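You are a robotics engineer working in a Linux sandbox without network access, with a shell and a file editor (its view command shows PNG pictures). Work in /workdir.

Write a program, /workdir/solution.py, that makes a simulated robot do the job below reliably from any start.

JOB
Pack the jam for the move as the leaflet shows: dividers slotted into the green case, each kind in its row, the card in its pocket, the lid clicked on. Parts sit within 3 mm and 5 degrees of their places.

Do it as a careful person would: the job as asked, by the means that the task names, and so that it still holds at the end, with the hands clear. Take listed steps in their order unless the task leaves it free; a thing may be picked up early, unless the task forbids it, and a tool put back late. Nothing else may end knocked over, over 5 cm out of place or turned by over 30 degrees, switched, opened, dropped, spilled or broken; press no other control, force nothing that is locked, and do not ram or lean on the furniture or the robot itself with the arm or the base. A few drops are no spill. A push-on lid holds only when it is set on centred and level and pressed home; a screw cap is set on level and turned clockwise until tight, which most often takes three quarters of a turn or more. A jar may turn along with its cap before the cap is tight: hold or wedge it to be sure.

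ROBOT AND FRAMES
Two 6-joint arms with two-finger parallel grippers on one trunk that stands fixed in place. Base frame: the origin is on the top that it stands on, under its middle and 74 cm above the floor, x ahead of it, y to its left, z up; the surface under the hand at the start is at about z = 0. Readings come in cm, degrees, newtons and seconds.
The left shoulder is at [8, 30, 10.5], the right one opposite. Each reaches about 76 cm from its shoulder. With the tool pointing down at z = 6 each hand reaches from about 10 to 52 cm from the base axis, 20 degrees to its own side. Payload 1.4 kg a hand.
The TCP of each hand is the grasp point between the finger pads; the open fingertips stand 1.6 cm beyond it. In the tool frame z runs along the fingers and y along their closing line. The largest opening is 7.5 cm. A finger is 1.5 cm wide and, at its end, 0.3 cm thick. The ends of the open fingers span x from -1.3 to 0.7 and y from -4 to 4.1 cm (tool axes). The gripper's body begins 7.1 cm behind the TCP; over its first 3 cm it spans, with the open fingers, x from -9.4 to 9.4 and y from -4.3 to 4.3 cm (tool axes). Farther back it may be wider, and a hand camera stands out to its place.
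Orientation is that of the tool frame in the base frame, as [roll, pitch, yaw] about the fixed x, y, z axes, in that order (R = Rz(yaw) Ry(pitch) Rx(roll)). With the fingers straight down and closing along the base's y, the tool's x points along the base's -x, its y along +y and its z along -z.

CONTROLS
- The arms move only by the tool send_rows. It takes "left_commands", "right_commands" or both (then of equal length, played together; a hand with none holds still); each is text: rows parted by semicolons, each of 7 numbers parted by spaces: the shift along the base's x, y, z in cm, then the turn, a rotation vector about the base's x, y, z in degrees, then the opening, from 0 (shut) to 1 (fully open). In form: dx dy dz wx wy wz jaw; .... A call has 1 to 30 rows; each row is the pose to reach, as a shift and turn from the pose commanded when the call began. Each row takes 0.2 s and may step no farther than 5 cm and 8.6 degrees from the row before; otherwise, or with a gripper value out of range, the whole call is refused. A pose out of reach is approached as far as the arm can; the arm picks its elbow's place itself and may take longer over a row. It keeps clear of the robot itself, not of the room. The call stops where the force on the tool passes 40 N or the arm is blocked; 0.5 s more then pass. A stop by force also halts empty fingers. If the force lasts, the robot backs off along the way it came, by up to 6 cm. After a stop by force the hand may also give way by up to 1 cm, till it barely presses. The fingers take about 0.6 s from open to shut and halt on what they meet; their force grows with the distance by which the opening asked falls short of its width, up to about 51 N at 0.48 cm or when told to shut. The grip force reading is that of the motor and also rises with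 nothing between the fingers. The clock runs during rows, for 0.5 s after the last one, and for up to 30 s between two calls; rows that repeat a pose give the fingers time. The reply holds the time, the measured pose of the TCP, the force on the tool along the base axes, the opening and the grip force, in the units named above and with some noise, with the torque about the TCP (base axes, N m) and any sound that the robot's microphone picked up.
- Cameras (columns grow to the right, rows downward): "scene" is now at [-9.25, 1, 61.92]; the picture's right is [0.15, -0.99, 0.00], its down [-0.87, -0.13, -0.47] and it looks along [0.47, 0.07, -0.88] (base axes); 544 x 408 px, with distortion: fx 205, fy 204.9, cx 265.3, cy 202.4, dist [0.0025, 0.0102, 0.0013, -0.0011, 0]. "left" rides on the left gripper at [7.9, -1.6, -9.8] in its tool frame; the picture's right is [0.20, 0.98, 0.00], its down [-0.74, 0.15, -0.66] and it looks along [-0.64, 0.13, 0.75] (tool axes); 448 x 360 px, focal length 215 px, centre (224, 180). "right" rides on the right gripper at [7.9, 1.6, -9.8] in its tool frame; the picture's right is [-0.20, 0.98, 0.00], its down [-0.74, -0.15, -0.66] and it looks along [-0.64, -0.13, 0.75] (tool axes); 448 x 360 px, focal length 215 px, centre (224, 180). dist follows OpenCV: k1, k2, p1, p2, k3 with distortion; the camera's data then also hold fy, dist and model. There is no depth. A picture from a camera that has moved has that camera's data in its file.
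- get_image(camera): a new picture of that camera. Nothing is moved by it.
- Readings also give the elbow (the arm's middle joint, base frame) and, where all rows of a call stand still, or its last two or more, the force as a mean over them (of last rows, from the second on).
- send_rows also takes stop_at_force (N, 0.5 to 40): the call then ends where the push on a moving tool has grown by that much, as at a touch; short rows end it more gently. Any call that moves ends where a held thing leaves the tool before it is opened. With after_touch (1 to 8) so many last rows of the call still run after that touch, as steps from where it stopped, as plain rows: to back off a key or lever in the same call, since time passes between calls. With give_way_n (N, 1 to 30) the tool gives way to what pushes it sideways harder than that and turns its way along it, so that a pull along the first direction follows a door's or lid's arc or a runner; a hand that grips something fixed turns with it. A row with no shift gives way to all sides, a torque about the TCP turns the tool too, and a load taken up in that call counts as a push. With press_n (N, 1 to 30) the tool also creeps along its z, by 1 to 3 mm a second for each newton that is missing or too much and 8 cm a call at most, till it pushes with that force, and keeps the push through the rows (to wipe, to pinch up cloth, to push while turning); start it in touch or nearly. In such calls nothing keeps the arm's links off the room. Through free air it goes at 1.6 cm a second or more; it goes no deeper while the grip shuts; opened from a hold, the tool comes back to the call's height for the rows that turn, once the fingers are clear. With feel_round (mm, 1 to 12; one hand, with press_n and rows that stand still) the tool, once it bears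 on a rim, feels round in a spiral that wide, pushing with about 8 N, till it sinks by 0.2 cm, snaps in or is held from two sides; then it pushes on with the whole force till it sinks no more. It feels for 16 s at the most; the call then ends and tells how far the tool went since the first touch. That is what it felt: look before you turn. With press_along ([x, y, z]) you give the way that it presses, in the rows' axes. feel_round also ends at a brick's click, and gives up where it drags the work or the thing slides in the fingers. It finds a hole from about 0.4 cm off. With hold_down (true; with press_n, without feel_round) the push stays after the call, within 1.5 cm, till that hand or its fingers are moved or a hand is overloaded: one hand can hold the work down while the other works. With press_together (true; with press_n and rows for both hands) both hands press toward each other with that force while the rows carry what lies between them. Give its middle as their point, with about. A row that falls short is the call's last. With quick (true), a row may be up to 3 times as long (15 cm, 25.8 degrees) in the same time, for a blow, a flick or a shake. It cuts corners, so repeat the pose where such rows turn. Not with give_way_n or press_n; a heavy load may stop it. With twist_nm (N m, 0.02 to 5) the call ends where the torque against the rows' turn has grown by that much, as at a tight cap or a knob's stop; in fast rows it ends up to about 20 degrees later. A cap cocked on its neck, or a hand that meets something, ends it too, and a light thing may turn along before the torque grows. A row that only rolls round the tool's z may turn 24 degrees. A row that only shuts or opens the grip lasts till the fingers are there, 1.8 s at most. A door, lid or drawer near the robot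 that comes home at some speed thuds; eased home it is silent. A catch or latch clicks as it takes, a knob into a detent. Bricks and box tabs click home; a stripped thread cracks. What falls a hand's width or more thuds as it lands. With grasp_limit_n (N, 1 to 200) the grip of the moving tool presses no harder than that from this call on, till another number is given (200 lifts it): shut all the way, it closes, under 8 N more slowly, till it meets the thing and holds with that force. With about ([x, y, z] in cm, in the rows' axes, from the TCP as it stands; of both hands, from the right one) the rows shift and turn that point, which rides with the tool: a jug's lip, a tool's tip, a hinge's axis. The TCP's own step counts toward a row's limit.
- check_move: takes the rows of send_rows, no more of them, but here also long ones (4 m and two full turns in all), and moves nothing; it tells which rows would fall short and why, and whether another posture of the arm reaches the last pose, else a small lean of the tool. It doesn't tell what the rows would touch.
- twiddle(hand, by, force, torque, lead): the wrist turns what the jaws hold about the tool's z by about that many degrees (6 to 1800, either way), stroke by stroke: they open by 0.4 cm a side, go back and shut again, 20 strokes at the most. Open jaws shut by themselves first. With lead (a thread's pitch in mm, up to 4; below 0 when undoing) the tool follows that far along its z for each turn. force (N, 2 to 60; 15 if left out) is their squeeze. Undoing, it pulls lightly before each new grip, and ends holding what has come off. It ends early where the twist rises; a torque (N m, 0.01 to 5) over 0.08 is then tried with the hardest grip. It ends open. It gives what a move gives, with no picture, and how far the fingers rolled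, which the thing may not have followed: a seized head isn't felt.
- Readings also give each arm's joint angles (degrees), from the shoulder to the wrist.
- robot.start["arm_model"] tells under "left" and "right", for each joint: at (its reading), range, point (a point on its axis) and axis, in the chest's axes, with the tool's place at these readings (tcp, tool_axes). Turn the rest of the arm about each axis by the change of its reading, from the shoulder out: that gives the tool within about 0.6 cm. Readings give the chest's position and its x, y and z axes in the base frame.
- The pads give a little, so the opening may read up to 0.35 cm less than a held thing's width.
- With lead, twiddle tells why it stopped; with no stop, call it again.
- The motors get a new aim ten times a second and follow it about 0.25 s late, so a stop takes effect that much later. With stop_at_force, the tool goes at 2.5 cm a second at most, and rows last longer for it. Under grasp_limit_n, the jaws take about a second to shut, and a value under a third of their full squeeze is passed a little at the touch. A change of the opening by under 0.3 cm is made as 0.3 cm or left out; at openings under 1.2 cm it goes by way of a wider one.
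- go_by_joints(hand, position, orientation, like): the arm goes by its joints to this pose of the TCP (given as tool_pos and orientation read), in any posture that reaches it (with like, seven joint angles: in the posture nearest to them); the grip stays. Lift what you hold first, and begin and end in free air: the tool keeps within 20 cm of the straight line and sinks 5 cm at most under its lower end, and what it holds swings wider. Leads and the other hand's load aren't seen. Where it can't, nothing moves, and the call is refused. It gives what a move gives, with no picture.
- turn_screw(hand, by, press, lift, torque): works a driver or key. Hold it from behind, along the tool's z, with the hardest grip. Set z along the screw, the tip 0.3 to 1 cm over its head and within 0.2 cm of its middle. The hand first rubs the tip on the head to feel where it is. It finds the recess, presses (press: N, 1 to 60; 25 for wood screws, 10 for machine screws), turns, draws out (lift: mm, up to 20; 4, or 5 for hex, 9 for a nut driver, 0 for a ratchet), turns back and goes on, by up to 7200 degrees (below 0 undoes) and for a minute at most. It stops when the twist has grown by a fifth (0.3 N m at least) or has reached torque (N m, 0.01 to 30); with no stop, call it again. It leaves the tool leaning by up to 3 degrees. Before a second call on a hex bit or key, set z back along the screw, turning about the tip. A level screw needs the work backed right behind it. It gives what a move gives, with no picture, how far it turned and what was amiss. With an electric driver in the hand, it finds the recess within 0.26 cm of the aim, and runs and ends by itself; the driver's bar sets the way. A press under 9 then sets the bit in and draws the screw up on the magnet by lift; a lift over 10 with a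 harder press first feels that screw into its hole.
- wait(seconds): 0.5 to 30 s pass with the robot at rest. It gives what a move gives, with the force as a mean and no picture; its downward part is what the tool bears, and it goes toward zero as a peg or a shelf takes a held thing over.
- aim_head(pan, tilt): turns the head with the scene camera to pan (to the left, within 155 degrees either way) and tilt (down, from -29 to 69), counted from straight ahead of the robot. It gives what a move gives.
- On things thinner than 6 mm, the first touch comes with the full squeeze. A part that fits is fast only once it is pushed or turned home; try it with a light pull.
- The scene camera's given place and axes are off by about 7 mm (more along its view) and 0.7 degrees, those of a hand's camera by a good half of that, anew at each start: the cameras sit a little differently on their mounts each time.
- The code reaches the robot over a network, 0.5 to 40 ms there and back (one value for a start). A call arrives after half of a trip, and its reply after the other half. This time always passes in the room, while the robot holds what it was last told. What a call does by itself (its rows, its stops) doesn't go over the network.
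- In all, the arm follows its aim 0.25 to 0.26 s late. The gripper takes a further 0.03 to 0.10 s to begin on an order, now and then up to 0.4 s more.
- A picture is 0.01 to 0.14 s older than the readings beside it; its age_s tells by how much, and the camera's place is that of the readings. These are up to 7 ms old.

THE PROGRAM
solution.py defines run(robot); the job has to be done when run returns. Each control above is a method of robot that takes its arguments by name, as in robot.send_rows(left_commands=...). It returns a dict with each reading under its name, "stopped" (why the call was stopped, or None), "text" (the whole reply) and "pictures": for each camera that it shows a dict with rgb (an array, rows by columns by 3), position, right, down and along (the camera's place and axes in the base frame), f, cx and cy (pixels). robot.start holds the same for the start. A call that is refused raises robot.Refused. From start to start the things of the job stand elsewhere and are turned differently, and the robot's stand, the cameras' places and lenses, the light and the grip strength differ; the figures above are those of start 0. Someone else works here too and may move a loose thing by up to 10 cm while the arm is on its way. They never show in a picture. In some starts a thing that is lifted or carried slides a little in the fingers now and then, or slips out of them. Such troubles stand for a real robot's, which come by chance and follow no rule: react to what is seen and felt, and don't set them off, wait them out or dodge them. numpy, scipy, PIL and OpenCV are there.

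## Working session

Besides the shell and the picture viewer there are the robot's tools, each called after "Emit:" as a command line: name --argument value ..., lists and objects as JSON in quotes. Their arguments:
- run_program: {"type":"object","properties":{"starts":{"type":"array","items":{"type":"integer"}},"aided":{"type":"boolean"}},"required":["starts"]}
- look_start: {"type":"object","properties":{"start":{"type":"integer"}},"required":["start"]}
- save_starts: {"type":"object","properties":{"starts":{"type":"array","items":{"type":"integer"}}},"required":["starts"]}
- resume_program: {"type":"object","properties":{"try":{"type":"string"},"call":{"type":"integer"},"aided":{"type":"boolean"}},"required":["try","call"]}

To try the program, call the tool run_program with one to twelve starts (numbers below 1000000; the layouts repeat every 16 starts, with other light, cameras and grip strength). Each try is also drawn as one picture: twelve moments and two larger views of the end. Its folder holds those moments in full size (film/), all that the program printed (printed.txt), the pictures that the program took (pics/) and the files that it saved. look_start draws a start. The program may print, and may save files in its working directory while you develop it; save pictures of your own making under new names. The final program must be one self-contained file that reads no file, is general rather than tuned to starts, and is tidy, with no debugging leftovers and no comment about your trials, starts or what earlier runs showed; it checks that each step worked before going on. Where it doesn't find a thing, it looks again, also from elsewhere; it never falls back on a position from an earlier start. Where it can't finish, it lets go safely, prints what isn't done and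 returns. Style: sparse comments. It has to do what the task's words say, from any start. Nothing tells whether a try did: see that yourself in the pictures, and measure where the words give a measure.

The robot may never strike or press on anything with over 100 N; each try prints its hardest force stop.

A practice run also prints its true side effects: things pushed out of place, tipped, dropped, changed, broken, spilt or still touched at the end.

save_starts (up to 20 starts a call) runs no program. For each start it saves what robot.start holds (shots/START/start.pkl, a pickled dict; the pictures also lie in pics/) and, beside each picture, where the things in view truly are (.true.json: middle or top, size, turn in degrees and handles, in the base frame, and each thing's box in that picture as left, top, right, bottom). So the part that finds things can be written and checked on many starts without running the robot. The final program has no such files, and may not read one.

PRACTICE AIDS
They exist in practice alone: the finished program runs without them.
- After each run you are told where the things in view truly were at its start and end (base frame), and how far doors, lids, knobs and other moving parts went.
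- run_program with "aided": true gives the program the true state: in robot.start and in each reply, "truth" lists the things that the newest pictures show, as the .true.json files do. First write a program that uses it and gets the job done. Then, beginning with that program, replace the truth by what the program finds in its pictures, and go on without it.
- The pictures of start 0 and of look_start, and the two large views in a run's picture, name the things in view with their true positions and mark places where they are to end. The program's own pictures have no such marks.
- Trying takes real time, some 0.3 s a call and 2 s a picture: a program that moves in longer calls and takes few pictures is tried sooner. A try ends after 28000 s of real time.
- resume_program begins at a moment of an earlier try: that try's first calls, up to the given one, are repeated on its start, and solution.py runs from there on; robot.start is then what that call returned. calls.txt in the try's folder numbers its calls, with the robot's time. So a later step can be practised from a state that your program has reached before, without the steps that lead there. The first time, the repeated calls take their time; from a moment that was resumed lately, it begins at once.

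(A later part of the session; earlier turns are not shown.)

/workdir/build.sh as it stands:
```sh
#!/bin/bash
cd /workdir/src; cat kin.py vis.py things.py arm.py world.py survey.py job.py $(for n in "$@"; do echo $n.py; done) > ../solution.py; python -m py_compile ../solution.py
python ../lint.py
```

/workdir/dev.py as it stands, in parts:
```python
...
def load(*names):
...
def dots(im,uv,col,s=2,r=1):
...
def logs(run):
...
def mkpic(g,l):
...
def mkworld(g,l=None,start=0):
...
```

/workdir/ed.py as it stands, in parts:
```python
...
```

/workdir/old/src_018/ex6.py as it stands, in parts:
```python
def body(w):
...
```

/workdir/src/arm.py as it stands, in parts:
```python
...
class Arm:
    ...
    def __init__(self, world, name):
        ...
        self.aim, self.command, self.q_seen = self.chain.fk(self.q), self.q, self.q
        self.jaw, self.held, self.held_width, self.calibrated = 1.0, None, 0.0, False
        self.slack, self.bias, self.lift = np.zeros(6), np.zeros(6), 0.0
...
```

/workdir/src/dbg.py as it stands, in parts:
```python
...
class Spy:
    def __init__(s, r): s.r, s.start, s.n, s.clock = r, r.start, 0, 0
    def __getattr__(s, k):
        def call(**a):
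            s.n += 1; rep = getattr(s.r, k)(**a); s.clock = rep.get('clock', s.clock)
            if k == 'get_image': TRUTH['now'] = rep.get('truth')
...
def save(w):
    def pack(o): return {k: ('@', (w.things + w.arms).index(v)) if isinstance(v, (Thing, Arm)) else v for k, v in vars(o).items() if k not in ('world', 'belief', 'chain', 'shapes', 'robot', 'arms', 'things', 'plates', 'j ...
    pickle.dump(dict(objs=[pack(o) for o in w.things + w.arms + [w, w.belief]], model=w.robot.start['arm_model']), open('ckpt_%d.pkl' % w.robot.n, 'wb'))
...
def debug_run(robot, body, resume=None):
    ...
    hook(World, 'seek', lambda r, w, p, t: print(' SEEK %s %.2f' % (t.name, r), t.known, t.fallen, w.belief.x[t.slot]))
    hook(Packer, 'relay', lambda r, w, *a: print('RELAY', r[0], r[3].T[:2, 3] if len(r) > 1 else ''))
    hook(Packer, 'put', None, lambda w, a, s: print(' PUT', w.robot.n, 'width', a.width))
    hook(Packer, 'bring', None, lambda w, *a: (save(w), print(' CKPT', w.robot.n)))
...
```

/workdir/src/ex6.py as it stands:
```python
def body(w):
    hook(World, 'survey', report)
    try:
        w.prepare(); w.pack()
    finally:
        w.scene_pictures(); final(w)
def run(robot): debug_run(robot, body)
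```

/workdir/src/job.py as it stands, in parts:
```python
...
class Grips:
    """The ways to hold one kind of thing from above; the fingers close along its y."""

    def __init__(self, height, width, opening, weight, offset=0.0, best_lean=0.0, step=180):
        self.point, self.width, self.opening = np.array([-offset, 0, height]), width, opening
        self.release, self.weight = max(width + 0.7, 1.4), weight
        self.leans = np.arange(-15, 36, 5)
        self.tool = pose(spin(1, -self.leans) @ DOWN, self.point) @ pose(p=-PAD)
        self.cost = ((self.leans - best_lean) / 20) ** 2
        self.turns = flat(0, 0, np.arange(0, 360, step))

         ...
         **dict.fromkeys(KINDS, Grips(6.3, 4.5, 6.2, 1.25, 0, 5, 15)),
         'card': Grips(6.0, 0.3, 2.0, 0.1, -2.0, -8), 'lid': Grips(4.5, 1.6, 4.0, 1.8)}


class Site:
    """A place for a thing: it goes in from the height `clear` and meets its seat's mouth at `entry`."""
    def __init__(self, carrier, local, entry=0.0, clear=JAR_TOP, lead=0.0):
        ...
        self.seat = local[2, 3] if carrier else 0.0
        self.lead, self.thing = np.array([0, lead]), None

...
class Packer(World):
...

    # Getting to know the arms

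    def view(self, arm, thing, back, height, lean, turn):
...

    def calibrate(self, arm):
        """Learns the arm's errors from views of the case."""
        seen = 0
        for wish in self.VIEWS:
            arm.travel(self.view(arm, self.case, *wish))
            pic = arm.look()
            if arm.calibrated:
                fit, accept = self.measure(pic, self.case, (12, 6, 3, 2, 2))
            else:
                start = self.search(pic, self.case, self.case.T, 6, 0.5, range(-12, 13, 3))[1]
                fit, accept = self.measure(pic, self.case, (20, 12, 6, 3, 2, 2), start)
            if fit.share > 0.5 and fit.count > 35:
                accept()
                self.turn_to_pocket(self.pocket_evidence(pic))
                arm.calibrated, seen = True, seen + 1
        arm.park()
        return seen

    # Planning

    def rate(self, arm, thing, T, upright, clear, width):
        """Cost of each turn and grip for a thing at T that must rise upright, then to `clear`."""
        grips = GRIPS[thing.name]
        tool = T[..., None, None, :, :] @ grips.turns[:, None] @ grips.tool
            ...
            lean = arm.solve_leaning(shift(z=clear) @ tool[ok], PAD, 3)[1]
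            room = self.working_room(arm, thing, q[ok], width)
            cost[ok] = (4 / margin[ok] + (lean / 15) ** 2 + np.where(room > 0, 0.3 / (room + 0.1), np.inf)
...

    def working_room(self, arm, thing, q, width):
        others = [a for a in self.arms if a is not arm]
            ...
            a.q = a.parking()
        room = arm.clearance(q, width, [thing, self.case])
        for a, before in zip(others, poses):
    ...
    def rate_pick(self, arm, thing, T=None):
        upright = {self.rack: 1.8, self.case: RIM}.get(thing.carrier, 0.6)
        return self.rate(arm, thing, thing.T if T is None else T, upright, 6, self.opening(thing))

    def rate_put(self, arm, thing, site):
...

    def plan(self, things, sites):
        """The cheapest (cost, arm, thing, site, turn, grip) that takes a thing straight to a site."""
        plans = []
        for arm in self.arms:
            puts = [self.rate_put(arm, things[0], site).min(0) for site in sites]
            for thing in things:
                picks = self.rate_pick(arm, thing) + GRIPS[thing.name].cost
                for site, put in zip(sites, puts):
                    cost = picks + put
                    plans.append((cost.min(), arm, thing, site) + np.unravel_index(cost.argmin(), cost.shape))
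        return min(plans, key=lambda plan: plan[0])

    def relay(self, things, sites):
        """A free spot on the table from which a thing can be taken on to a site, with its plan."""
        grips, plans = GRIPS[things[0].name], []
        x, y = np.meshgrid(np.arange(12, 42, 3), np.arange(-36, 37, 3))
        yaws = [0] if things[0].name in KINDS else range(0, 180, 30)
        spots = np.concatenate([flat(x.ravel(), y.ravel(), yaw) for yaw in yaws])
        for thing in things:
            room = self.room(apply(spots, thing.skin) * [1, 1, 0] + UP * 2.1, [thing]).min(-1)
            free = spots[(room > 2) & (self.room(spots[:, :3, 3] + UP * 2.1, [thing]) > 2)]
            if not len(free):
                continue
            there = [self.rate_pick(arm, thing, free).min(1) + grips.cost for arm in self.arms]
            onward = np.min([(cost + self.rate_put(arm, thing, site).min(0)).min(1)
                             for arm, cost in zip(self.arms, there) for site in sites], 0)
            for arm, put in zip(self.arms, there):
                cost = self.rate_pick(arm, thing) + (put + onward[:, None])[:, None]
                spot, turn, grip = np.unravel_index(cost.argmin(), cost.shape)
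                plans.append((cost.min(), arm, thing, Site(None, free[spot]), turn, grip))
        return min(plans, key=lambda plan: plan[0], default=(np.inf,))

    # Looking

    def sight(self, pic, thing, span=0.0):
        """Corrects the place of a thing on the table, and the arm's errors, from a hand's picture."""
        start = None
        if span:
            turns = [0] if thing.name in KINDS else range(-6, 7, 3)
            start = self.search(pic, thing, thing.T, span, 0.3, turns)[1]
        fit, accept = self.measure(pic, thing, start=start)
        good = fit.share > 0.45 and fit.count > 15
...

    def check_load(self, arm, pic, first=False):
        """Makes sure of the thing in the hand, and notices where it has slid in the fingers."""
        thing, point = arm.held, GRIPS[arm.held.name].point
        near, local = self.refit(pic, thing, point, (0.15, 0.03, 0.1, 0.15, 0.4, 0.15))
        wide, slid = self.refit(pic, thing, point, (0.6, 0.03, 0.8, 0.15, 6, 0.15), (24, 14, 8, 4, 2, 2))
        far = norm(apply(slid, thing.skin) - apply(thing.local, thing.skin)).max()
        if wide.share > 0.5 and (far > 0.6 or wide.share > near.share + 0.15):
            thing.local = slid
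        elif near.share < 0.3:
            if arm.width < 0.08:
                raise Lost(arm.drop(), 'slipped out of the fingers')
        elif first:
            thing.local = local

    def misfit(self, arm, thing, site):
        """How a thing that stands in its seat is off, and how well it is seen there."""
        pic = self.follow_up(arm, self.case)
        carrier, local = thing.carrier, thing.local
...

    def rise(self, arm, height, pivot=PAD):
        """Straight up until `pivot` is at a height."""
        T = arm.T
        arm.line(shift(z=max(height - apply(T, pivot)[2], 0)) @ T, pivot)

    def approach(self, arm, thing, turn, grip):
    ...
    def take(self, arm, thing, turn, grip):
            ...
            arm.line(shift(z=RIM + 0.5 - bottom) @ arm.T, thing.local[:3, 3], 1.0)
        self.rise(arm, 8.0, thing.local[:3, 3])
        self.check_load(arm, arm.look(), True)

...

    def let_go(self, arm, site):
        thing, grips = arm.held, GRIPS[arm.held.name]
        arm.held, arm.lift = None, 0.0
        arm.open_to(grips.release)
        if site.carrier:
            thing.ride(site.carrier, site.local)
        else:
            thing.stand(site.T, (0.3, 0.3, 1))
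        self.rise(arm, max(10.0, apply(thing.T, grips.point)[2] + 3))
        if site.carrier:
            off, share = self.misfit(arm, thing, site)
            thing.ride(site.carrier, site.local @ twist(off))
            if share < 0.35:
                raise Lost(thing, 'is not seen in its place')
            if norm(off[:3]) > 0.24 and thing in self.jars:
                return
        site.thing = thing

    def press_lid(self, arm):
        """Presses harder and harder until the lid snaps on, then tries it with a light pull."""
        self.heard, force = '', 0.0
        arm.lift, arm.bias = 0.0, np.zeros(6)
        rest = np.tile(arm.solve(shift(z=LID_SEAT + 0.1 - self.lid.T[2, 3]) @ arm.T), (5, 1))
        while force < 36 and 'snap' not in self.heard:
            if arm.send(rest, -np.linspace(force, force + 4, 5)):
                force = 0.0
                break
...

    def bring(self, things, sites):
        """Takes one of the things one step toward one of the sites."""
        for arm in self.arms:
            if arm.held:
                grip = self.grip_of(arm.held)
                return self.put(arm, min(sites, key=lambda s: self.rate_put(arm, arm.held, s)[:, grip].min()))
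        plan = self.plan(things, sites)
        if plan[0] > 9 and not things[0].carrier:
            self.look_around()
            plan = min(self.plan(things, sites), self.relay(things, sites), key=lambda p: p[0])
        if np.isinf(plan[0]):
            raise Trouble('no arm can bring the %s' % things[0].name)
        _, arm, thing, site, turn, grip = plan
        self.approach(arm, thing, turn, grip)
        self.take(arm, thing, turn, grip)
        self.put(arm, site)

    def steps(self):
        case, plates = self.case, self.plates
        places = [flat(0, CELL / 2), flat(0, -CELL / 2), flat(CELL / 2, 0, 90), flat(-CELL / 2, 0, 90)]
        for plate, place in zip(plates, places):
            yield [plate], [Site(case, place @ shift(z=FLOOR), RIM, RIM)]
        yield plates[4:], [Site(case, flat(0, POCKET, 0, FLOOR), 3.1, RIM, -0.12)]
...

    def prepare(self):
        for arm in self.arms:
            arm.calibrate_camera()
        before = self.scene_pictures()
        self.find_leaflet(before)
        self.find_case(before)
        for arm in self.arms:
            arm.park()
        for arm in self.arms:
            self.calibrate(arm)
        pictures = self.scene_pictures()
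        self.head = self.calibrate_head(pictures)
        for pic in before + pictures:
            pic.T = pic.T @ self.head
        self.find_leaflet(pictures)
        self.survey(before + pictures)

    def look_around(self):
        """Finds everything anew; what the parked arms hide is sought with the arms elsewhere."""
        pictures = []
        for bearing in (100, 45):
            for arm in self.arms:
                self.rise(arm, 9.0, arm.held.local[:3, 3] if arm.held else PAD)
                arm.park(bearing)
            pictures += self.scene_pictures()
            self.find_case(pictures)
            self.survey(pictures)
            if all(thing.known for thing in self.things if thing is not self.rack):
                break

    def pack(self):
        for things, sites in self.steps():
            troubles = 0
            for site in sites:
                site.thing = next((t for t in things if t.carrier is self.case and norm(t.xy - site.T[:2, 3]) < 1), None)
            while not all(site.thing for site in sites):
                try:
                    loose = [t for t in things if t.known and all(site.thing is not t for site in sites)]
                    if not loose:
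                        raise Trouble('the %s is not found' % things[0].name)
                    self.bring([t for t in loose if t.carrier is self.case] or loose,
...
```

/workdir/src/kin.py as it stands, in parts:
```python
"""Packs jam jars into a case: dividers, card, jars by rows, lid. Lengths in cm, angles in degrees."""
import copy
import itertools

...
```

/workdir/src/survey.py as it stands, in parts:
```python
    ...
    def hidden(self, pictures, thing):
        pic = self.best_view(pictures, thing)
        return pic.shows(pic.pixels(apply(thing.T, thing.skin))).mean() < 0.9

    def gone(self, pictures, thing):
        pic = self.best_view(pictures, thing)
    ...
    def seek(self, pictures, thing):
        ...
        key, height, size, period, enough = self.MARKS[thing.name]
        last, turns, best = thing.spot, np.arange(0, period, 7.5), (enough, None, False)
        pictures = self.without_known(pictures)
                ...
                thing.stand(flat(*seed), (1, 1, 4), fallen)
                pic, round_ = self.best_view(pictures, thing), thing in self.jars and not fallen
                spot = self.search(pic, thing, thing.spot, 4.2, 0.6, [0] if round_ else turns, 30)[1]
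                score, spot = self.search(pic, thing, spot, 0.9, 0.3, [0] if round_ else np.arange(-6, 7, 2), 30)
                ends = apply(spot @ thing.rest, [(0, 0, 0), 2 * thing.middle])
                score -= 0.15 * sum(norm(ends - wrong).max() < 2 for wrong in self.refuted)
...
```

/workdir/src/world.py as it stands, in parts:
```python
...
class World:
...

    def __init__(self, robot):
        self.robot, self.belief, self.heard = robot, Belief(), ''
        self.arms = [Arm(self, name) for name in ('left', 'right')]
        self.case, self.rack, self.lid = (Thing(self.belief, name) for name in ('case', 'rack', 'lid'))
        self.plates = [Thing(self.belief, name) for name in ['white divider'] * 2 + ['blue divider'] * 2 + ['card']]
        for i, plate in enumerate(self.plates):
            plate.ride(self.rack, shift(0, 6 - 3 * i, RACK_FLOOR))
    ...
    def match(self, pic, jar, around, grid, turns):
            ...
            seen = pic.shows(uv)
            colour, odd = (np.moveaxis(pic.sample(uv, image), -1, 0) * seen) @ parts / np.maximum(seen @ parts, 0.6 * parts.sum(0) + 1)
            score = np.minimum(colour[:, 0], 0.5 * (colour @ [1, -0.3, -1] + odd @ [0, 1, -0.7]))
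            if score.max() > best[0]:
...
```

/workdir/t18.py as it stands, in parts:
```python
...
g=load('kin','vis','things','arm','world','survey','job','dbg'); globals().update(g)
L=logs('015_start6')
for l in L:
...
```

```bash
cd /workdir && cat > t20.py <<'E'
from dev import *
g=load('kin','vis','things','arm','world','survey','job','dbg'); globals().update(g)
ims=[];lab=[]
for a in sys.argv[1:]:
    r,n,k=a.split(':'); l=min(logs(r),key=lambda l:abs(l['n']-int(n))); w=mkworld(g,l); p=mkpic(g,l)
    p.arm=w.arms[l['tag']=='right']; w.belief.P=np.eye(len(w.belief.x))*1e-4
    js=[j for j in w.jars if j.name[0]==k and not j.carrier and j.known and p.shows(p.pixels(apply(j.T,j.skin[12:]+UP))).mean()>.6 and norm(j.xy-p.T[:2,3])<22]
    for j in js[:2]:
        w.belief.loosen(j.slot,(.8,.8,1)); s,sp=w.search(p,j,j.spot,2.4,.3,[0]); f,_=w.measure(p,j,start=sp)
        im=canvas(p,2); T=flat(*(j.xy+f.x[6:8]))
        for TT,c in ((sp,(0,255,255)),(T,(255,0,255))):
            for key,P,N in w.outlines(p,j,inv(p.T)@TT,True): dots(im,p.pixels(apply(TT,P)),c,2,.9)
        u,v=(p.pixels(apply(T,j.middle))*2).astype(int); im=np.pad(im,((130,130),(130,130),(0,0)))[v:v+260,u:u+260]
        ims.append(im); lab.append(f'{n} {s:.2f} {f.share:.2f}'); t=tr_of(j,l['truth']); print(a,j.xy,sp[:2,3],T[:2,3],t and t['centre'])
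mont(ims,'v/a.png',5,1,labels=lab)
E
python t20.py 017_start2:284:f 015_start2:290:p 015_start2:316:p 017_start2:367:p 017_start9:224:c 015_start4:434:f 015_start2:228:f
```

```text
017_start2:284:f [37.98 -0.21] [38.58  1.29] [38.26  0.7 ] [37.1, -0.2, 3.4]
015_start2:290:p [60.4  8. ] [60.4  9.5] [60.35  9.35] [59.4, 9.5, 3.4]
015_start2:316:p [60.4  8. ] [60.4  9.2] [60.4   9.12] [59.4, 9.5, 3.4]
017_start2:367:p [60.8  9.6] [59.6  9.6] [59.88  9.5 ] [59.4, 9.5, 3.4]
017_start9:224:c [29.2 39.6] [28.6 39.9] [28.48 39.88] [29.2, 38.7, 3.4]
015_start4:434:f [53.23 14.95] [53.23 14.65] [53.29 14.71] [54.5, 15.2, 3.4]
015_start2:228:f [39.6 15.6] [41.4 17.4] [41.01 16.92] [38.9, 17.2, 3.4]
015_start2:228:f [37.6 -1.6] [39.1 -0.7] [38.69 -0.71] [37.1, -0.2, 3.4]
```

View /workdir/v/a.png

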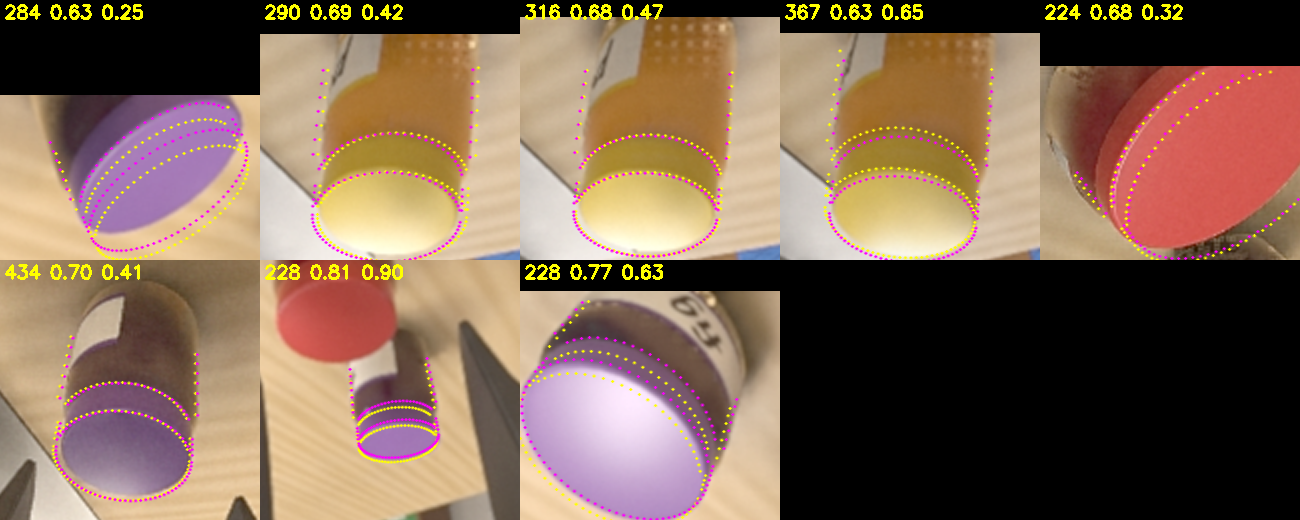

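```bash
cd /workdir && ls runs/017_start2/ckpt* | tr '\n' ' '; grep -n -E "^  3[56][0-9] |^  39[01] " runs/017_start2/debug.txt | head -20; cat > t21.py <<'E'
from dev import *
import os
g=load('kin','vis','things','arm','world','survey','job','dbg'); globals().update(g)
for a in sys.argv[1:]:
    r,n,k=a.split(':'); l=min(logs(r),key=lambda l:abs(l['n']-int(n))); 
    c=max([int(f.split('_')[-1][:-4]) for f in glob.glob(f'runs/{r}/ckpt*') if int(f.split('_')[-1][:-4])<int(n)])
    d=pickle.load(open(f'runs/{r}/ckpt_{c}.pkl','rb'))
    for extra in (0,2,4):
        w=mkworld(g,l); p=mkpic(g,l); w.belief.P=d['objs'][-1]['P'].copy()
        p.arm=arm=w.arms[l['tag']=='right']; w.belief.loosen(arm.slot[15:],arm.RIPPLE*(1+extra))
        j=min([j for j in w.jars if j.name[0]==k and not j.carrier],key=lambda j:norm(j.xy-arm.T[:2,3]))
        s,sp=w.search(p,j,j.spot,2.4,.3,[0])
        for reaches in ((8,4,2,2),(12,8,4,2,2)):
            f,_=w.measure(p,j,reaches,start=sp); print(a,extra,reaches,f.x,'%.2f/%d'%(f.share,f.count),np.sqrt(np.diag(f.cov))[:3])
E
python t21.py 017_start2:367:p 017_start2:391:p
```

```text
runs/017_start2/ckpt_111.pkl runs/017_start2/ckpt_139.pkl runs/017_start2/ckpt_165.pkl runs/017_start2/ckpt_194.pkl runs/017_start2/ckpt_239.pkl runs/017_start2/ckpt_270.pkl runs/017_start2/ckpt_304.pkl runs/017_start2/ckpt_332.pkl runs/017_start2/ckpt_361.pkl runs/017_start2/ckpt_367.pkl runs/017_start2/ckpt_387.pkl runs/017_start2/ckpt_391.pkl runs/017_start2/ckpt_411.pkl runs/017_start2/ckpt_58.pkl runs/017_start2/ckpt_84.pkl 331:  352 see case [ 0.02 -0.01 -0.01 -0.16 -0.04 -0.02] [-0.02  0.01 -0.  ] 0.90/97
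332:  352 refit peach jar [-0.04 -0.    0.05  0.   -0.06 -0.  ] 0.78/58 z 0.79 | true [-5.95 -0.15  4.2 ] err [-0.1  -0.11  0.01] yaw 0.0 tilt 0.0/0.3
333:  352 refit peach jar [-1.41  0.03  0.8   0.01 -6.01  0.  ] 0.60/45 z 0.79 | true [-5.95 -0.15  4.2 ] err [-0.1  -0.11  0.01] yaw 0.0 tilt 0.0/0.3
335:  358 see case [-0.02 -0.07  0.07 -0.33 -0.21 -0.18] [-0.02  0.06  0.07] 0.98/98
336:  358 refit peach jar [-0.16 -0.26 -0.    0.01 -0.    0.  ] 0.34/27 z 0.40 | true [-5.55  0.27  4.  ] err [0.35 0.27 0.2 ] yaw 0.0 tilt 6.0/0.0
338:  361 see case [ 0.02  0.02 -0.06 -0.03 -0.1   0.06] [-0.01 -0.03 -0.03] 0.91/113
339:  361 refit peach jar [-0.06  0.02  0.   -0.01 -0.   -0.  ] 0.96/93 z 0.40 | true [-5.93 -0.05  3.8 ] err [-0.03 -0.05  0.  ] yaw 0.0 tilt 0.0/0.0
343:  367 see peach jar [ 0.07 -0.    0.04  0.03 -0.25 -0.04] [-2.09  0.58 -0.01] 0.22/25
344:  367 see peach jar [ 0.03 -0.    0.03  0.04 -0.14 -0.02] [-2.19  0.61 -0.1 ] 0.21/24
351:  391 see peach jar [ 0.04 -0.03 -0.    0.   -0.1  -0.07] [-1.48  0.71 -0.01] 0.20/24
352:  391 see peach jar [ 0.02 -0.01  0.    0.05 -0.07 -0.03] [-1.61  0.8  -0.07] 0.18/21
017_start2:367:p 0 (8, 4, 2, 2) [ 0.05  0.03  0.17 -0.32 -0.4   0.03 -0.68 -0.18 -0.  ] 0.76/90 [0.13 0.22 0.05]
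017_start2:367:p 0 (12, 8, 4, 2, 2) [ 0.05  0.03  0.17 -0.32 -0.4   0.03 -0.68 -0.18 -0.  ] 0.76/90 [0.13 0.22 0.05]
017_start2:367:p 2 (8, 4, 2, 2) [ 0.09  0.01  0.18 -0.36 -0.43  0.08 -0.61 -0.22 -0.  ] 0.75/89 [0.16 0.27 0.07]
017_start2:367:p 2 (12, 8, 4, 2, 2) [ 0.09  0.01  0.18 -0.36 -0.42  0.08 -0.61 -0.22 -0.  ] 0.75/89 [0.16 0.27 0.07]
017_start2:367:p 4 (8, 4, 2, 2) [ 0.11  0.01  0.17 -0.44 -0.43  0.18 -0.57 -0.21 -0.  ] 0.75/89 [0.19 0.33 0.09]
017_start2:367:p 4 (12, 8, 4, 2, 2) [ 0.11  0.01  0.17 -0.44 -0.43  0.17 -0.57 -0.21 -0.  ] 0.75/89 [0.19 0.33 0.09]
017_start2:391:p 0 (8, 4, 2, 2) [ 0.04 -0.    0.14 -0.16 -0.37 -0.    0.15 -0.07 -0.01] 0.84/99 [0.14 0.22 0.06]
017_start2:391:p 0 (12, 8, 4, 2, 2) [ 0.04 -0.    0.14 -0.16 -0.37 -0.    0.15 -0.07 -0.01] 0.84/99 [0.14 0.22 0.06]
017_start2:391:p 2 (8, 4, 2, 2) [ 0.06 -0.02  0.15 -0.19 -0.39 -0.01  0.19 -0.1  -0.01] 0.83/98 [0.17 0.26 0.08]
017_start2:391:p 2 (12, 8, 4, 2, 2) [ 0.06 -0.02  0.15 -0.19 -0.39 -0.01  0.19 -0.1  -0.01] 0.82/97 [0.17 0.26 0.08]
017_start2:391:p 4 (8, 4, 2, 2) [ 0.07 -0.02  0.14 -0.22 -0.41 -0.01  0.21 -0.11 -0.01] 0.82/97 [0.2  0.32 0.09]
017_start2:391:p 4 (12, 8, 4, 2, 2) [ 0.07 -0.02  0.14 -0.22 -0.41 -0.01  0.21 -0.11 -0.01] 0.82/97 [0.2  0.32 0.09]
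```

```bash
cd /workdir && cat > e1.py <<'E'
from ed import *
sub('survey','''                pic, round_ = self.best_view(pictures, thing), thing in self.jars and not fallen
                spot = self.search(pic, thing, thing.spot, 4.2, 0.6, [0] if round_ else turns, 30)[1]
                score, spot = self.search(pic, thing, spot, 0.9, 0.3, [0] if round_ else np.arange(-6, 7, 2), 30)
''','''                pic = self.best_view(pictures, thing)
                spot = self.search(pic, thing, thing.spot, 4.2, 0.6, turns, 30)[1]
                score, spot = self.search(pic, thing, spot, 0.9, 0.3, np.arange(-6, 7, 2), 30)
''','np.arange(0, period, 7.5), (enough','np.arange(0, period, 15 if thing in self.jars else 7.5), (enough')
E
python e1.py; cat > t22.py <<'E'
from dev import *
import time
g=load('kin','vis','things','arm','world','survey','job','dbg'); globals().update(g)
L=logs('015_start6'); S=[l for l in L if l['tag']=='scene' and l['n'] in (408,410,412)]
w=mkworld(g,S[-1]); P=[mkpic(g,l) for l in S]
print([(j.name,j.known,j.xy) for j in w.jars if not j.carrier])
j=min([j for j in w.jars if not j.carrier and j.name[0]=='f'],key=lambda j:norm(j.xy-[40.9,10.6]))
j.stand(flat(36,14),(1,1,1)); j.lose()
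hook(World,'search',lambda r,w,p,t,a,span,*x: span<1 and print('   ',t.fallen,'%.2f'%r[0],r[1][:2,3],heading(r[1]).round()))
t0=time.time(); print(w.seek(P,j),j.fallen,j.xy,j.T[:3,2],time.time()-t0)
for n in (402,426,451):
    l=[l for l in L if l['n']==n][0]; w2=mkworld(g,l); p=mkpic(g,l); p.arm=w2.arms[0]; k=w2.jars[w.jars.index(j)]
    w2.belief.P=np.eye(len(w2.belief.x))*1e-2; k.stand(j.spot,(1,1,8),True)
    s,sp=w2.search(p,k,k.spot,2.4,.3,range(-18,19,6)); f,_=w2.measure(p,k,start=sp); print(n,s,sp[:2,3],heading(sp),f.x,f.share,f.count)
    im=canvas(p,1.5); T=flat(*(w2.belief.x[k.slot]+f.x[6:]))@k.rest
    for key,Q,N in w2.outlines(p,k,inv(p.T)@T,True): dots(im,p.pixels(apply(T,Q)),(0,255,255),1.5,.9)
    cv2.imwrite(f'v/l{n}.png',im)
mont([cv2.imread(f'v/l{n}.png')[:430] for n in (402,426)],'v/a.png',2,1)
E
python t22.py
```

```text
[('fig jar', np.True_, array([14.8, 22.8]))]
    False 0.79 [15.4 23.1] 0.0
    False 0.53 [35.6  9.7] 0.0
    False 0.24 [-7.2  0.2] 0.0
    False 0.00 [22.9  0.9] 0.0
    False 0.00 [22.9  8.9] 0.0
    False 0.00 [22.9 16.9] 0.0
    False 0.53 [35.4  9.6] 0.0
    False 0.53 [35.4  9.8] 0.0
    False 0.00 [30.9 16.9] 0.0
    False 0.12 [38.9  9.9] 0.0
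    False 0.11 [38.9 10.7] 0.0
    False 0.00 [38.9 19.3] 0.0
    True 0.74 [15.1 22.8] 34.0
    True 0.72 [39.5 11.2] -146.0
    True 0.27 [-8.7  0.5] 171.0
    True 0.40 [33.1  9.9] 0.0
    True 0.38 [33.1  9.5] 9.0
    True 0.00 [22.9 16.9] -6.0
    True 0.65 [39.6 11.1] -159.0
    True 0.74 [39.9 11.3] -139.0
    True 0.00 [30.9 16.9] -6.0
    True 0.65 [39.5 11.1] -159.0
    True 0.74 [39.5 11.6] -139.0
    True 0.01 [48.5 16.9] -4.0
0.7934160777945182 False [15.18 22.85] [0. 0. 1.] 5.789270639419556
402 0.0 [15.18 22.85] -0.006911354457882311 [0. 0. 0. 0. 0. 0. 0. 0. 0.] 0.0 0
426 0.0 [15.18 22.85] -0.006911354457882311 [0. 0. 0. 0. 0. 0. 0. 0. 0.] 0.0 0
451 0.0 [15.18 22.85] -0.006911354457882311 [0. 0. 0. 0. 0. 0. 0. 0. 0.] 0.0 0
```

View /workdir/v/a.png

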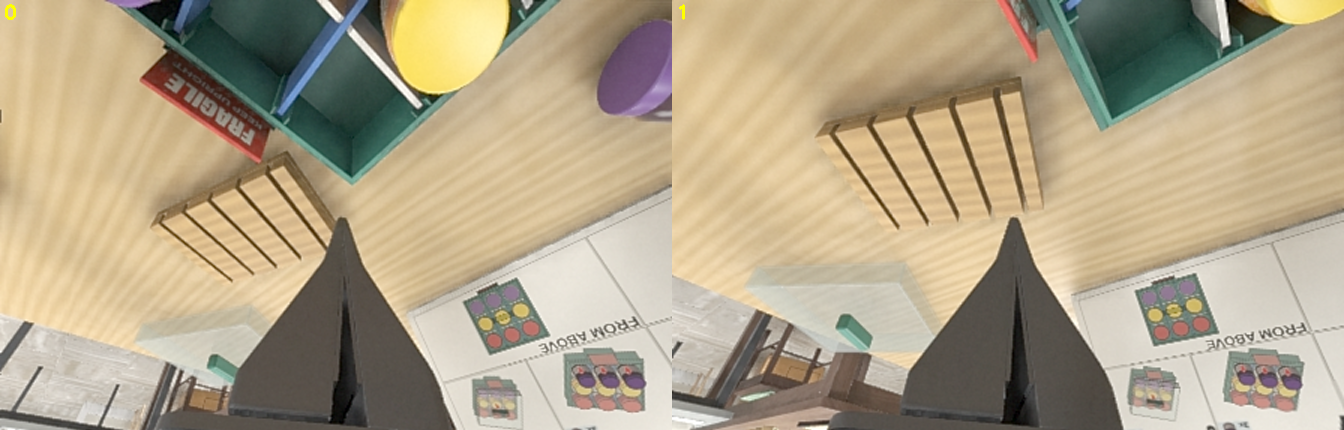

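```bash
cd /workdir && cat > e1.py <<'E'
from ed import *
sub('job','''    """The ways to hold one kind of thing from above; the fingers close along its y."""

    def __init__(self, height, width, opening, weight, offset=0.0, best_lean=0.0, step=180):
        self.point, self.width, self.opening = np.array([-offset, 0, height]), width, opening
        self.release, self.weight = max(width + 0.7, 1.4), weight
        self.leans = np.arange(-15, 36, 5)
        self.tool = pose(spin(1, -self.leans) @ DOWN, self.point) @ pose(p=-PAD)
        self.cost = ((self.leans - best_lean) / 20) ** 2
''','''    """The ways to hold one kind of thing; the fingers close along its y."""

    def __init__(self, height, width, opening, weight, offset=0.0, best_lean=None, step=180, leans=range(-15, 36, 5)):
        self.point, self.width, self.opening = np.array([-offset, 0, height]), width, opening
        self.release, self.weight, self.leans = max(width + 0.7, 1.4), weight, np.array(leans)
        self.tool = pose(spin(1, -self.leans) @ DOWN, self.point) @ pose(p=-PAD)
        self.cost = np.zeros(len(leans)) if best_lean is None else ((self.leans - best_lean) / 20) ** 2
''',''''lid': Grips(4.5, 1.6, 4.0, 1.8)}
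''',''''lid': Grips(4.5, 1.6, 4.0, 1.8, 0, 0)}
BODY_GRIPS = Grips(3.8, 4.9, 7.0, 1.25, leans=np.outer([-1, 1], [40, 45, 50, 55, 70, 90, 110, 130]).ravel())


def grips_for(thing):
    return BODY_GRIPS if thing.fallen else GRIPS[thing.name]
''')
s=open('/workdir/src/job.py').read()
a,b=s.split('class Site:')
b=b.replace('GRIPS[thing.name]','grips_for(thing)').replace('GRIPS[arm.held.name]','grips_for(arm.held)')
open('/workdir/src/job.py','w').write(a+'class Site:'+b)
sub('job','self.lead, self.thing = np.array([0, lead]), None','self.lead, self.thing, self.tries = np.array([0, lead]), None, 0')
cut('job','    def calibrate(self, arm):','    # Planning','''    def calibrate(self, arm):
        """Learns the arm's errors from views of the case."""
        seen = 0
        for wish in self.VIEWS:
            arm.travel(self.view(arm, self.case, *wish))
            pic = arm.look()
            fit, accept = self.measure(pic, self.case, (12, 6, 3, 2, 2))
            if fit.share < 0.5 or not seen:
                self.belief.loosen(self.case.slot, np.multiply((1, 1, 3), seen > 0))
                start = self.search(pic, self.case, self.case.spot, 6, 0.5, range(-12, 13, 3))[1]
                fit, accept = self.measure(pic, self.case, (20, 12, 6, 3, 2, 2), start)
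            if fit.share > 0.5 and fit.count > 35:
                accept()
                self.turn_to_pocket(self.pocket_evidence(pic))
                seen += 1
        arm.park()
        return seen > 3

''')
cut('job','    def plan(self, things, sites):','    # Looking','''    def plan(self, things, sites):
        """The cheapest (cost, arm, thing, site, turn, grip) that takes a thing straight to a site."""
        plans = []
        for arm in self.arms:
            puts = [self.rate_put(arm, things[0], site).min(0) for site in sites]
            for thing in things:
                picks = self.rate_pick(arm, thing) + grips_for(thing).cost
                for site, put in zip(sites, puts):
                    cost = picks + put
                    plans.append((cost.min(), arm, thing, site) + np.unravel_index(cost.argmin(), cost.shape))
        return min(plans, key=lambda plan: plan[0])

    def stopovers(self, thing, sites):
        """Free poses on the table, and what it costs each arm and grip to go by way of them."""
        grips, step = grips_for(thing), 4 if thing.fallen else 3
        yaws = range(0, 360, 45) if thing.fallen else [0] if thing in self.jars else range(0, 180, 30)
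        x, y = np.meshgrid(np.arange(12, 42, step), np.arange(-36, 37, step))
        poses = np.concatenate([flat(x.ravel(), y.ravel(), yaw) for yaw in yaws])
        poses = np.concatenate([poses, poses @ thing.rest]) if thing.fallen else poses
        plans = apply(poses, np.vstack([thing.skin, thing.middle])) * [1, 1, 0] + UP * 2.1
        poses = poses[self.room(plans, [thing]).min(-1) > 2]
        if not len(poses):
            raise Trouble('there is no room to set down the %s' % thing.name)
        there = [self.rate_pick(arm, thing, poses).min(1) + grips.cost for arm in self.arms]
        if thing.fallen:
            righting = 20 + np.min(there, 0)[:, np.abs(grips.leans) < 55].min(1)
            onward = norm(poses[:, :2, 3] - self.case.xy) / 20 + np.where(tilt(poses) > 45, righting, 0)
        elif sites:
            onward = np.min([(cost + self.rate_put(arm, thing, site).min(0)).min(1)
                             for arm, cost in zip(self.arms, there) for site in sites], 0)
        else:
            onward = np.zeros(len(poses))
        return poses, {arm: cost + onward[:, None] for arm, cost in zip(self.arms, there)}

    def relay(self, things, sites):
        """The cheapest plan that takes a thing to a stopover; a fallen jar is stood up on the way."""
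        plans = []
        for thing in things:
            poses, costs = self.stopovers(thing, sites)
            for arm in self.arms:
                cost = self.rate_pick(arm, thing) + costs[arm][:, None]
                spot, turn, grip = np.unravel_index(cost.argmin(), cost.shape)
                plans.append((cost.min(), arm, thing, Site(None, poses[spot]), turn, grip))
        return min(plans, key=lambda plan: plan[0])

    def stopover_for_load(self, arm, sites):
        poses, costs = self.stopovers(arm.held, sites)
        return Site(None, poses[costs[arm][:, self.grip_of(arm.held)].argmin()])

''')
sub('job','''        start = None
        if span:
            turns = [0] if thing.name in KINDS else range(-6, 7, 3)
            start = self.search(pic, thing, thing.T, span, 0.3, turns)[1]
''','''        turns = range(-18, 19, 6) if thing.fallen else range(-6, 7, 3)
        start = self.search(pic, thing, thing.spot, span, 0.3, turns)[1] if span else None
''')
cut('job','    def check_load(self','    def misfit(','''    def check_load(self, arm, pic, first=False):
        """Makes sure of the thing in the hand, and notices where it has slid in the fingers."""
        thing, point = arm.held, grips_for(arm.held).point
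        near, local = self.refit(pic, thing, point, (0.15, 0.03, 0.1, 0.15, 0.4, 0.15))
        if near.share < 0.65:
            fits = [self.refit(pic, thing, point, (0.3, 0.03, 0.3, 0.15, 2.5, 0.15), guess=np.array([x, 0, z, 0, a, 0]))
                    for x, z, a in itertools.product((-0.6, 0, 0.6), (0, -0.6), (-14, -7, 0, 7, 14))]
            wide, slid = max(fits, key=lambda fit: fit[0].share - 0.002 * tilt(inv(thing.local) @ fit[1]))
            if wide.share > max(0.7, near.share + 0.2):
                thing.local = slid
                return
        if near.share < 0.3 and arm.width < 0.08:
            raise Lost(arm.drop(), 'slipped out of the fingers')
        if near.share > 0.6 and norm(near.x[:3]) > 0.15 or near.share > 0.3 and first:
            thing.local = local

''')
sub('job','''        self.rise(arm, 8.0, thing.local[:3, 3])
        self.check_load''','''        self.rise(arm, 8.0)
        self.check_load''',
'''    def rise(self, arm, height, pivot=PAD):
        """Straight up until `pivot` is at a height."""
        T = arm.T
        arm.line(shift(z=max(height - apply(T, pivot)[2], 0)) @ T, pivot)
''','''    def rise(self, arm, height):
        """Straight up until the pads, or the load's foot, are at a height."""
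        pivot, low = (arm.held.local[:3, 3], arm.held.bottom) if arm.held else (PAD, apply(arm.T, PAD)[2])
        if low < height:
            arm.line(shift(z=height - low) @ arm.T, pivot)
''')
cut('job','    def let_go(self','    def press_lid(','''    def let_go(self, arm, site):
        """Opens the fingers and checks the seat; a jar that stands off the middle is left to be set again."""
        thing, grips = arm.held, grips_for(arm.held)
        arm.held, arm.lift = None, 0.0
        arm.open_to(grips.release)
        if site.carrier:
            thing.ride(site.carrier, site.local)
        else:
            fallen = tilt(site.T) > 45
            thing.stand(site.T @ inv(thing.rest) if fallen else site.T, (0.3, 0.3, 1), fallen)
        self.rise(arm, max(10.0, apply(thing.T, grips.point)[2] + 3))
        if not site.carrier:
            return
        off, share = self.misfit(arm, thing, site)
        for wish in self.VIEWS[:3]:
            if share < 0.4:
                arm.travel(self.view(arm, self.case, *wish))
                off, share = self.misfit(arm, thing, site)
        if share < 0.4:
            raise Lost(thing, 'is not seen in its place')
        thing.ride(site.carrier, site.local @ twist(off))
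        site.tries += 1
        if thing not in self.jars or norm(off[:3]) < 0.24 or site.tries > 2:
            site.thing = thing

''')
cut('job','    def bring(self','    def steps(','''    def bring(self, things, sites):
        """Takes one of the things one step toward one of the sites."""
        for arm in self.arms:
            if arm.held:
                costs = [np.inf if arm.held.fallen else self.rate_put(arm, arm.held, site)[:, self.grip_of(arm.held)].min()
                         for site in sites]
                return self.put(arm, sites[np.argmin(costs)] if min(costs) < np.inf else self.stopover_for_load(arm, sites))
        if any(thing.fallen for thing in things):
            plan = self.relay([thing for thing in things if thing.fallen], sites)
        else:
            plan = self.plan(things, sites)
            if plan[0] > 9 and not things[0].carrier:
                self.look_around()
                plan = min(self.plan(things, sites), self.relay(things, sites), key=lambda p: p[0])
        if np.isinf(plan[0]):
            raise Trouble('no arm can bring the %s' % things[0].name)
        _, arm, thing, site, turn, grip = plan
        self.approach(arm, thing, turn, grip)
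        self.take(arm, thing, turn, grip)
        self.put(arm, site)

''')
cut('job','    def prepare(self):','','''    def prepare(self):
        for arm in self.arms:
            arm.calibrate_camera()
        before = self.scene_pictures()
        self.find_leaflet(before)
        self.find_case(before)
        for arm in self.arms:
            arm.park()
        for arm in self.arms:
            if not (self.case.known and self.calibrate(arm)):
                self.find_case(self.scene_pictures())
                if not (self.case.known and self.calibrate(arm)):
                    raise Trouble('the case is not found')
        pictures = self.scene_pictures()
        self.head = self.calibrate_head(pictures)
        for pic in before + pictures:
            pic.T = pic.T @ self.head
        self.find_leaflet(pictures)
        self.survey(before + pictures)

    def look_around(self):
        """Finds everything anew; what the parked arms hide is sought with the arms elsewhere."""
        pictures = []
        for bearing in (100, 45, 0):
            for arm in self.arms:
                self.rise(arm, 9.0)
                arm.park(bearing)
            pictures += self.scene_pictures()
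            self.survey(pictures)
            if all(thing.known for thing in self.things if thing is not self.rack):
                break

    def fill(self, things, sites):
        for _ in range(4 + 3 * len(sites)):
            free = [site for site in sites if not site.thing]
            loose = [t for t in things if t in self.present() and all(site.thing is not t for site in sites)]
            try:
                if not loose or not self.case.known:
                    raise Trouble('the %s is not found' % (self.case if loose else things[0]).name)
                self.bring([t for t in loose if t.carrier is self.case] or loose, free)
            except Trouble as trouble:
                self.recover(trouble)
            if all(site.thing for site in sites):
                return
        raise self.troubles[-1]

    def recover(self, trouble):
        self.troubles.append(trouble)
        if isinstance(trouble, Lost) and trouble.thing.known:
            self.refuted.append(apply(trouble.thing.T, [(0, 0, 0), 2 * trouble.thing.middle]))
            trouble.thing.lose()
        self.look_around()

    def finish(self):
        """Sets down whatever a hand still holds, and clears the hands."""
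        for arm in self.arms:
            with contextlib.suppress(Trouble, self.robot.Refused):
                if arm.held:
                    self.put(arm, self.stopover_for_load(arm, []))
            with contextlib.suppress(Trouble, self.robot.Refused):
                if arm.held:
                    arm.line(shift(z=-arm.held.bottom) @ arm.T, PAD, 0.5)
                    arm.open_to(grips_for(arm.drop()).release)
                self.rise(arm, 10.0)
                arm.park()


def run(robot):
    packer = Packer(robot)
    steps = list(packer.steps())
    try:
        packer.prepare()
        while steps:
            packer.fill(*steps[0])
            steps.pop(0)
    except (Trouble, robot.Refused) as trouble:
        print('Stopped: %s. Not in place: %s.' % (trouble, ', '.join(things[0].name for things, _ in steps)))
    packer.finish()
''')
sub('job','''    # Getting to know the arms
''','''    def __init__(self, robot):
        super().__init__(robot)
        self.troubles = [Trouble('too many attempts')]

    # Getting to know the arms
''')
sub('kin','import copy\n','import contextlib\nimport copy\n')
sub('arm','self.jaw, self.held, self.held_width, self.calibrated = 1.0, None, 0.0, False','self.jaw, self.held, self.held_width = 1.0, None, 0.0')
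sub('dbg',"    hook(Packer, 'put',","    hook(Packer, 'recover', None, lambda w, t: print('TROUBLE', w.robot.n, t))\n    hook(Packer, 'put',",
"    def __getattr__(s, k):\n","    def __getattr__(s, k):\n        if k == 'Refused': return s.r.Refused\n",
"'arms', 'things', 'plates', 'jars')","'arms', 'things', 'plates', 'jars', 'troubles')",
"print('RELAY', r[0], r[3].T[:2, 3] if len(r) > 1 else '')","print('RELAY %.1f' % r[0], r[1].name, r[2].name, r[3].T[:3, 3], r[4:])")
open('/workdir/src/ex6.py','w').write('''def body(w):
    hook(World, 'survey', report)
    steps = list(w.steps())
    try:
        if RESUME:
            for things, sites in steps:
                for site in sites: site.thing = next((t for t in things if t.carrier is w.case and norm(t.T[:2, 3] - site.T[:2, 3]) < 1 and abs(wrap(heading(t.T) - heading(site.T))) < 45), None)
            steps = [s for s in steps if not all(site.thing for site in s[1])]
        else: w.prepare()
        for s in steps: w.fill(*s)
    except (Trouble, w.robot.Refused) as e: print('GIVE UP', e)
    finally:
        w.finish(); w.scene_pictures(); final(w)
RESUME = None
def run(robot): debug_run(robot, body, RESUME)
''')
E
python e1.py; ./build.sh dbg ex6; cat > t23.py <<'E'
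# righting plans for fallen jars at many places
from dev import *
import time
g=load('kin','vis','things','arm','world','survey','job','dbg'); globals().update(g)
L=logs('015_start6'); l=[l for l in L if l['n']==412][0]
w=mkworld(g,l); j=[j for j in w.jars if j.carrier in w.arms][0]
for a in w.arms: a.held=None
sites=list(w.steps())[7][1]
for xy in ((40,11),(20,45),(35,-40),(12,8),(48,30)):
    for yaw in range(0,360,60):
        j.stand(flat(*xy,yaw),(1,1,1),True); t0=time.time(); p=w.relay([j],sites)
        print(xy,yaw,'%.1f'%p[0],p[1].name,p[3].T[:3,3],p[4],BODY_GRIPS.leans[p[5]],'%.1fs'%(time.time()-t0))
E
python t23.py
```

```text
ATTR? w sum 271
LONG 976             colour, odd = (np.moveaxis(pic.sample(uv, image)
LONG 1558                 costs = [np.inf if arm.held.fallen else self
LONG 1560                 return self.put(arm, sites[np.argmin(costs)]
(40, 11) 0 22.4 left [38.4  -1.6   2.45] 0 90 1.4s
(40, 11) 60 3.3 left [40.  8.  0.] 0 55 1.3s
(40, 11) 120 3.3 left [24. 20.  0.] 1 -45 1.2s
(40, 11) 180 22.0 left [38.4   5.6   2.45] 1 -90 1.2s
(40, 11) 240 3.0 right [ 16. -20.   0.] 1 -40 1.2s
(40, 11) 300 3.5 right [40.  4.  0.] 0 55 1.2s
(20, 45) 0 2.2 left [40.  8.  0.] 0 55 1.3s
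(20, 45) 60 2.6 left [40.  8.  0.] 0 55 1.1s
(20, 45) 120 2.5 left [40.  8.  0.] 0 55 1.3s
(20, 45) 180 3.7 left [40.  8.  0.] 0 55 1.1s
(20, 45) 240 3.1 left [24. 20.  0.] 1 -45 1.2s
(20, 45) 300 3.1 left [40.  8.  0.] 0 55 1.2s
(35, -40) 0 inf left [ 16. -36.   0.] 0 -40 1.2s
(35, -40) 60 inf left [ 16. -36.   0.] 0 -40 1.2s
(35, -40) 120 inf left [ 16. -36.   0.] 0 -40 1.1s
(35, -40) 180 inf left [ 16. -36.   0.] 0 -40 1.3s
(35, -40) 240 inf left [ 16. -36.   0.] 0 -40 1.2s
(35, -40) 300 inf left [ 16. -36.   0.] 0 -40 1.3s
(12, 8) 0 inf left [ 16. -36.   0.] 0 -40 1.2s
(12, 8) 60 inf left [ 16. -36.   0.] 0 -40 1.3s
(12, 8) 120 inf left [ 16. -36.   0.] 0 -40 1.2s
(12, 8) 180 inf left [ 16. -36.   0.] 0 -40 1.3s
(12, 8) 240 inf left [ 16. -36.   0.] 0 -40 1.1s
(12, 8) 300 inf left [ 16. -36.   0.] 0 -40 1.2s
(48, 30) 0 22.8 left [38.4  -1.6   2.45] 0 110 1.3s
(48, 30) 60 23.8 left [38.4  -1.6   2.45] 0 90 1.2s
(48, 30) 120 3.8 left [40.  8.  0.] 0 55 1.3s
(48, 30) 180 2.2 left [20. 28.  0.] 1 -40 1.2s
(48, 30) 240 4.3 left [40.  8.  0.] 0 55 1.3s
(48, 30) 300 23.5 left [38.4  -1.6   2.45] 0 110 1.3s
```

```bash
cd /workdir && cat > e1.py <<'E'
from ed import *
sub('job','def rate(self, arm, thing, T, upright, clear, width):','def rate(self, arm, thing, T, upright, clear, width, carrier):',
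'room = self.working_room(arm, thing, q[ok], width)','room = self.working_room(arm, q[ok], width, [thing] + [self.case] * (carrier is self.case))',
'def working_room(self, arm, thing, q, width):','def working_room(self, arm, q, width, ignore):',
'arm.clearance(q, width, [thing, self.case])','arm.clearance(q, width, ignore)',
'''        upright = {self.rack: 1.8, self.case: RIM}.get(thing.carrier, 0.6)
        return self.rate(arm, thing, thing.T if T is None else T, upright, 6, self.opening(thing))
''','''        """For the thing where it is, or at poses T on the table."""
        T, carrier = (thing.T, thing.carrier) if T is None else (T, None)
        upright = {self.rack: 1.8, self.case: RIM}.get(carrier, 0.6)
        return self.rate(arm, thing, T, upright, 6, self.opening(thing), carrier)
''','''                         grips_for(thing).release)''','''                         grips_for(thing).release, site.carrier)''',
'''                costs = [np.inf if arm.held.fallen else self.rate_put(arm, arm.held, site)[:, self.grip_of(arm.held)].min()
                         for site in sites]
                return self.put(arm, sites[np.argmin(costs)] if min(costs) < np.inf else self.stopover_for_load(arm, sites))
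''','''                costs = [self.rate_put(arm, arm.held, site)[:, self.grip_of(arm.held)].min() for site in sites]
                if arm.held.fallen or np.isinf(min(costs)):
                    return self.put(arm, self.stopover_for_load(arm, sites))
                return self.put(arm, sites[np.argmin(costs)])
''')
sub('world','''            colour, odd = (np.moveaxis(pic.sample(uv, image), -1, 0) * seen) @ parts / np.maximum(seen @ parts, 0.6 * parts.sum(0) + 1)
''','''            count = np.maximum(seen @ parts, 0.6 * parts.sum(0) + 1)
            colour, odd = (np.moveaxis(pic.sample(uv, image), -1, 0) * seen) @ parts / count
''')
E
python e1.py; ./build.sh dbg ex6
```

```text
ATTR? w sum 271
```

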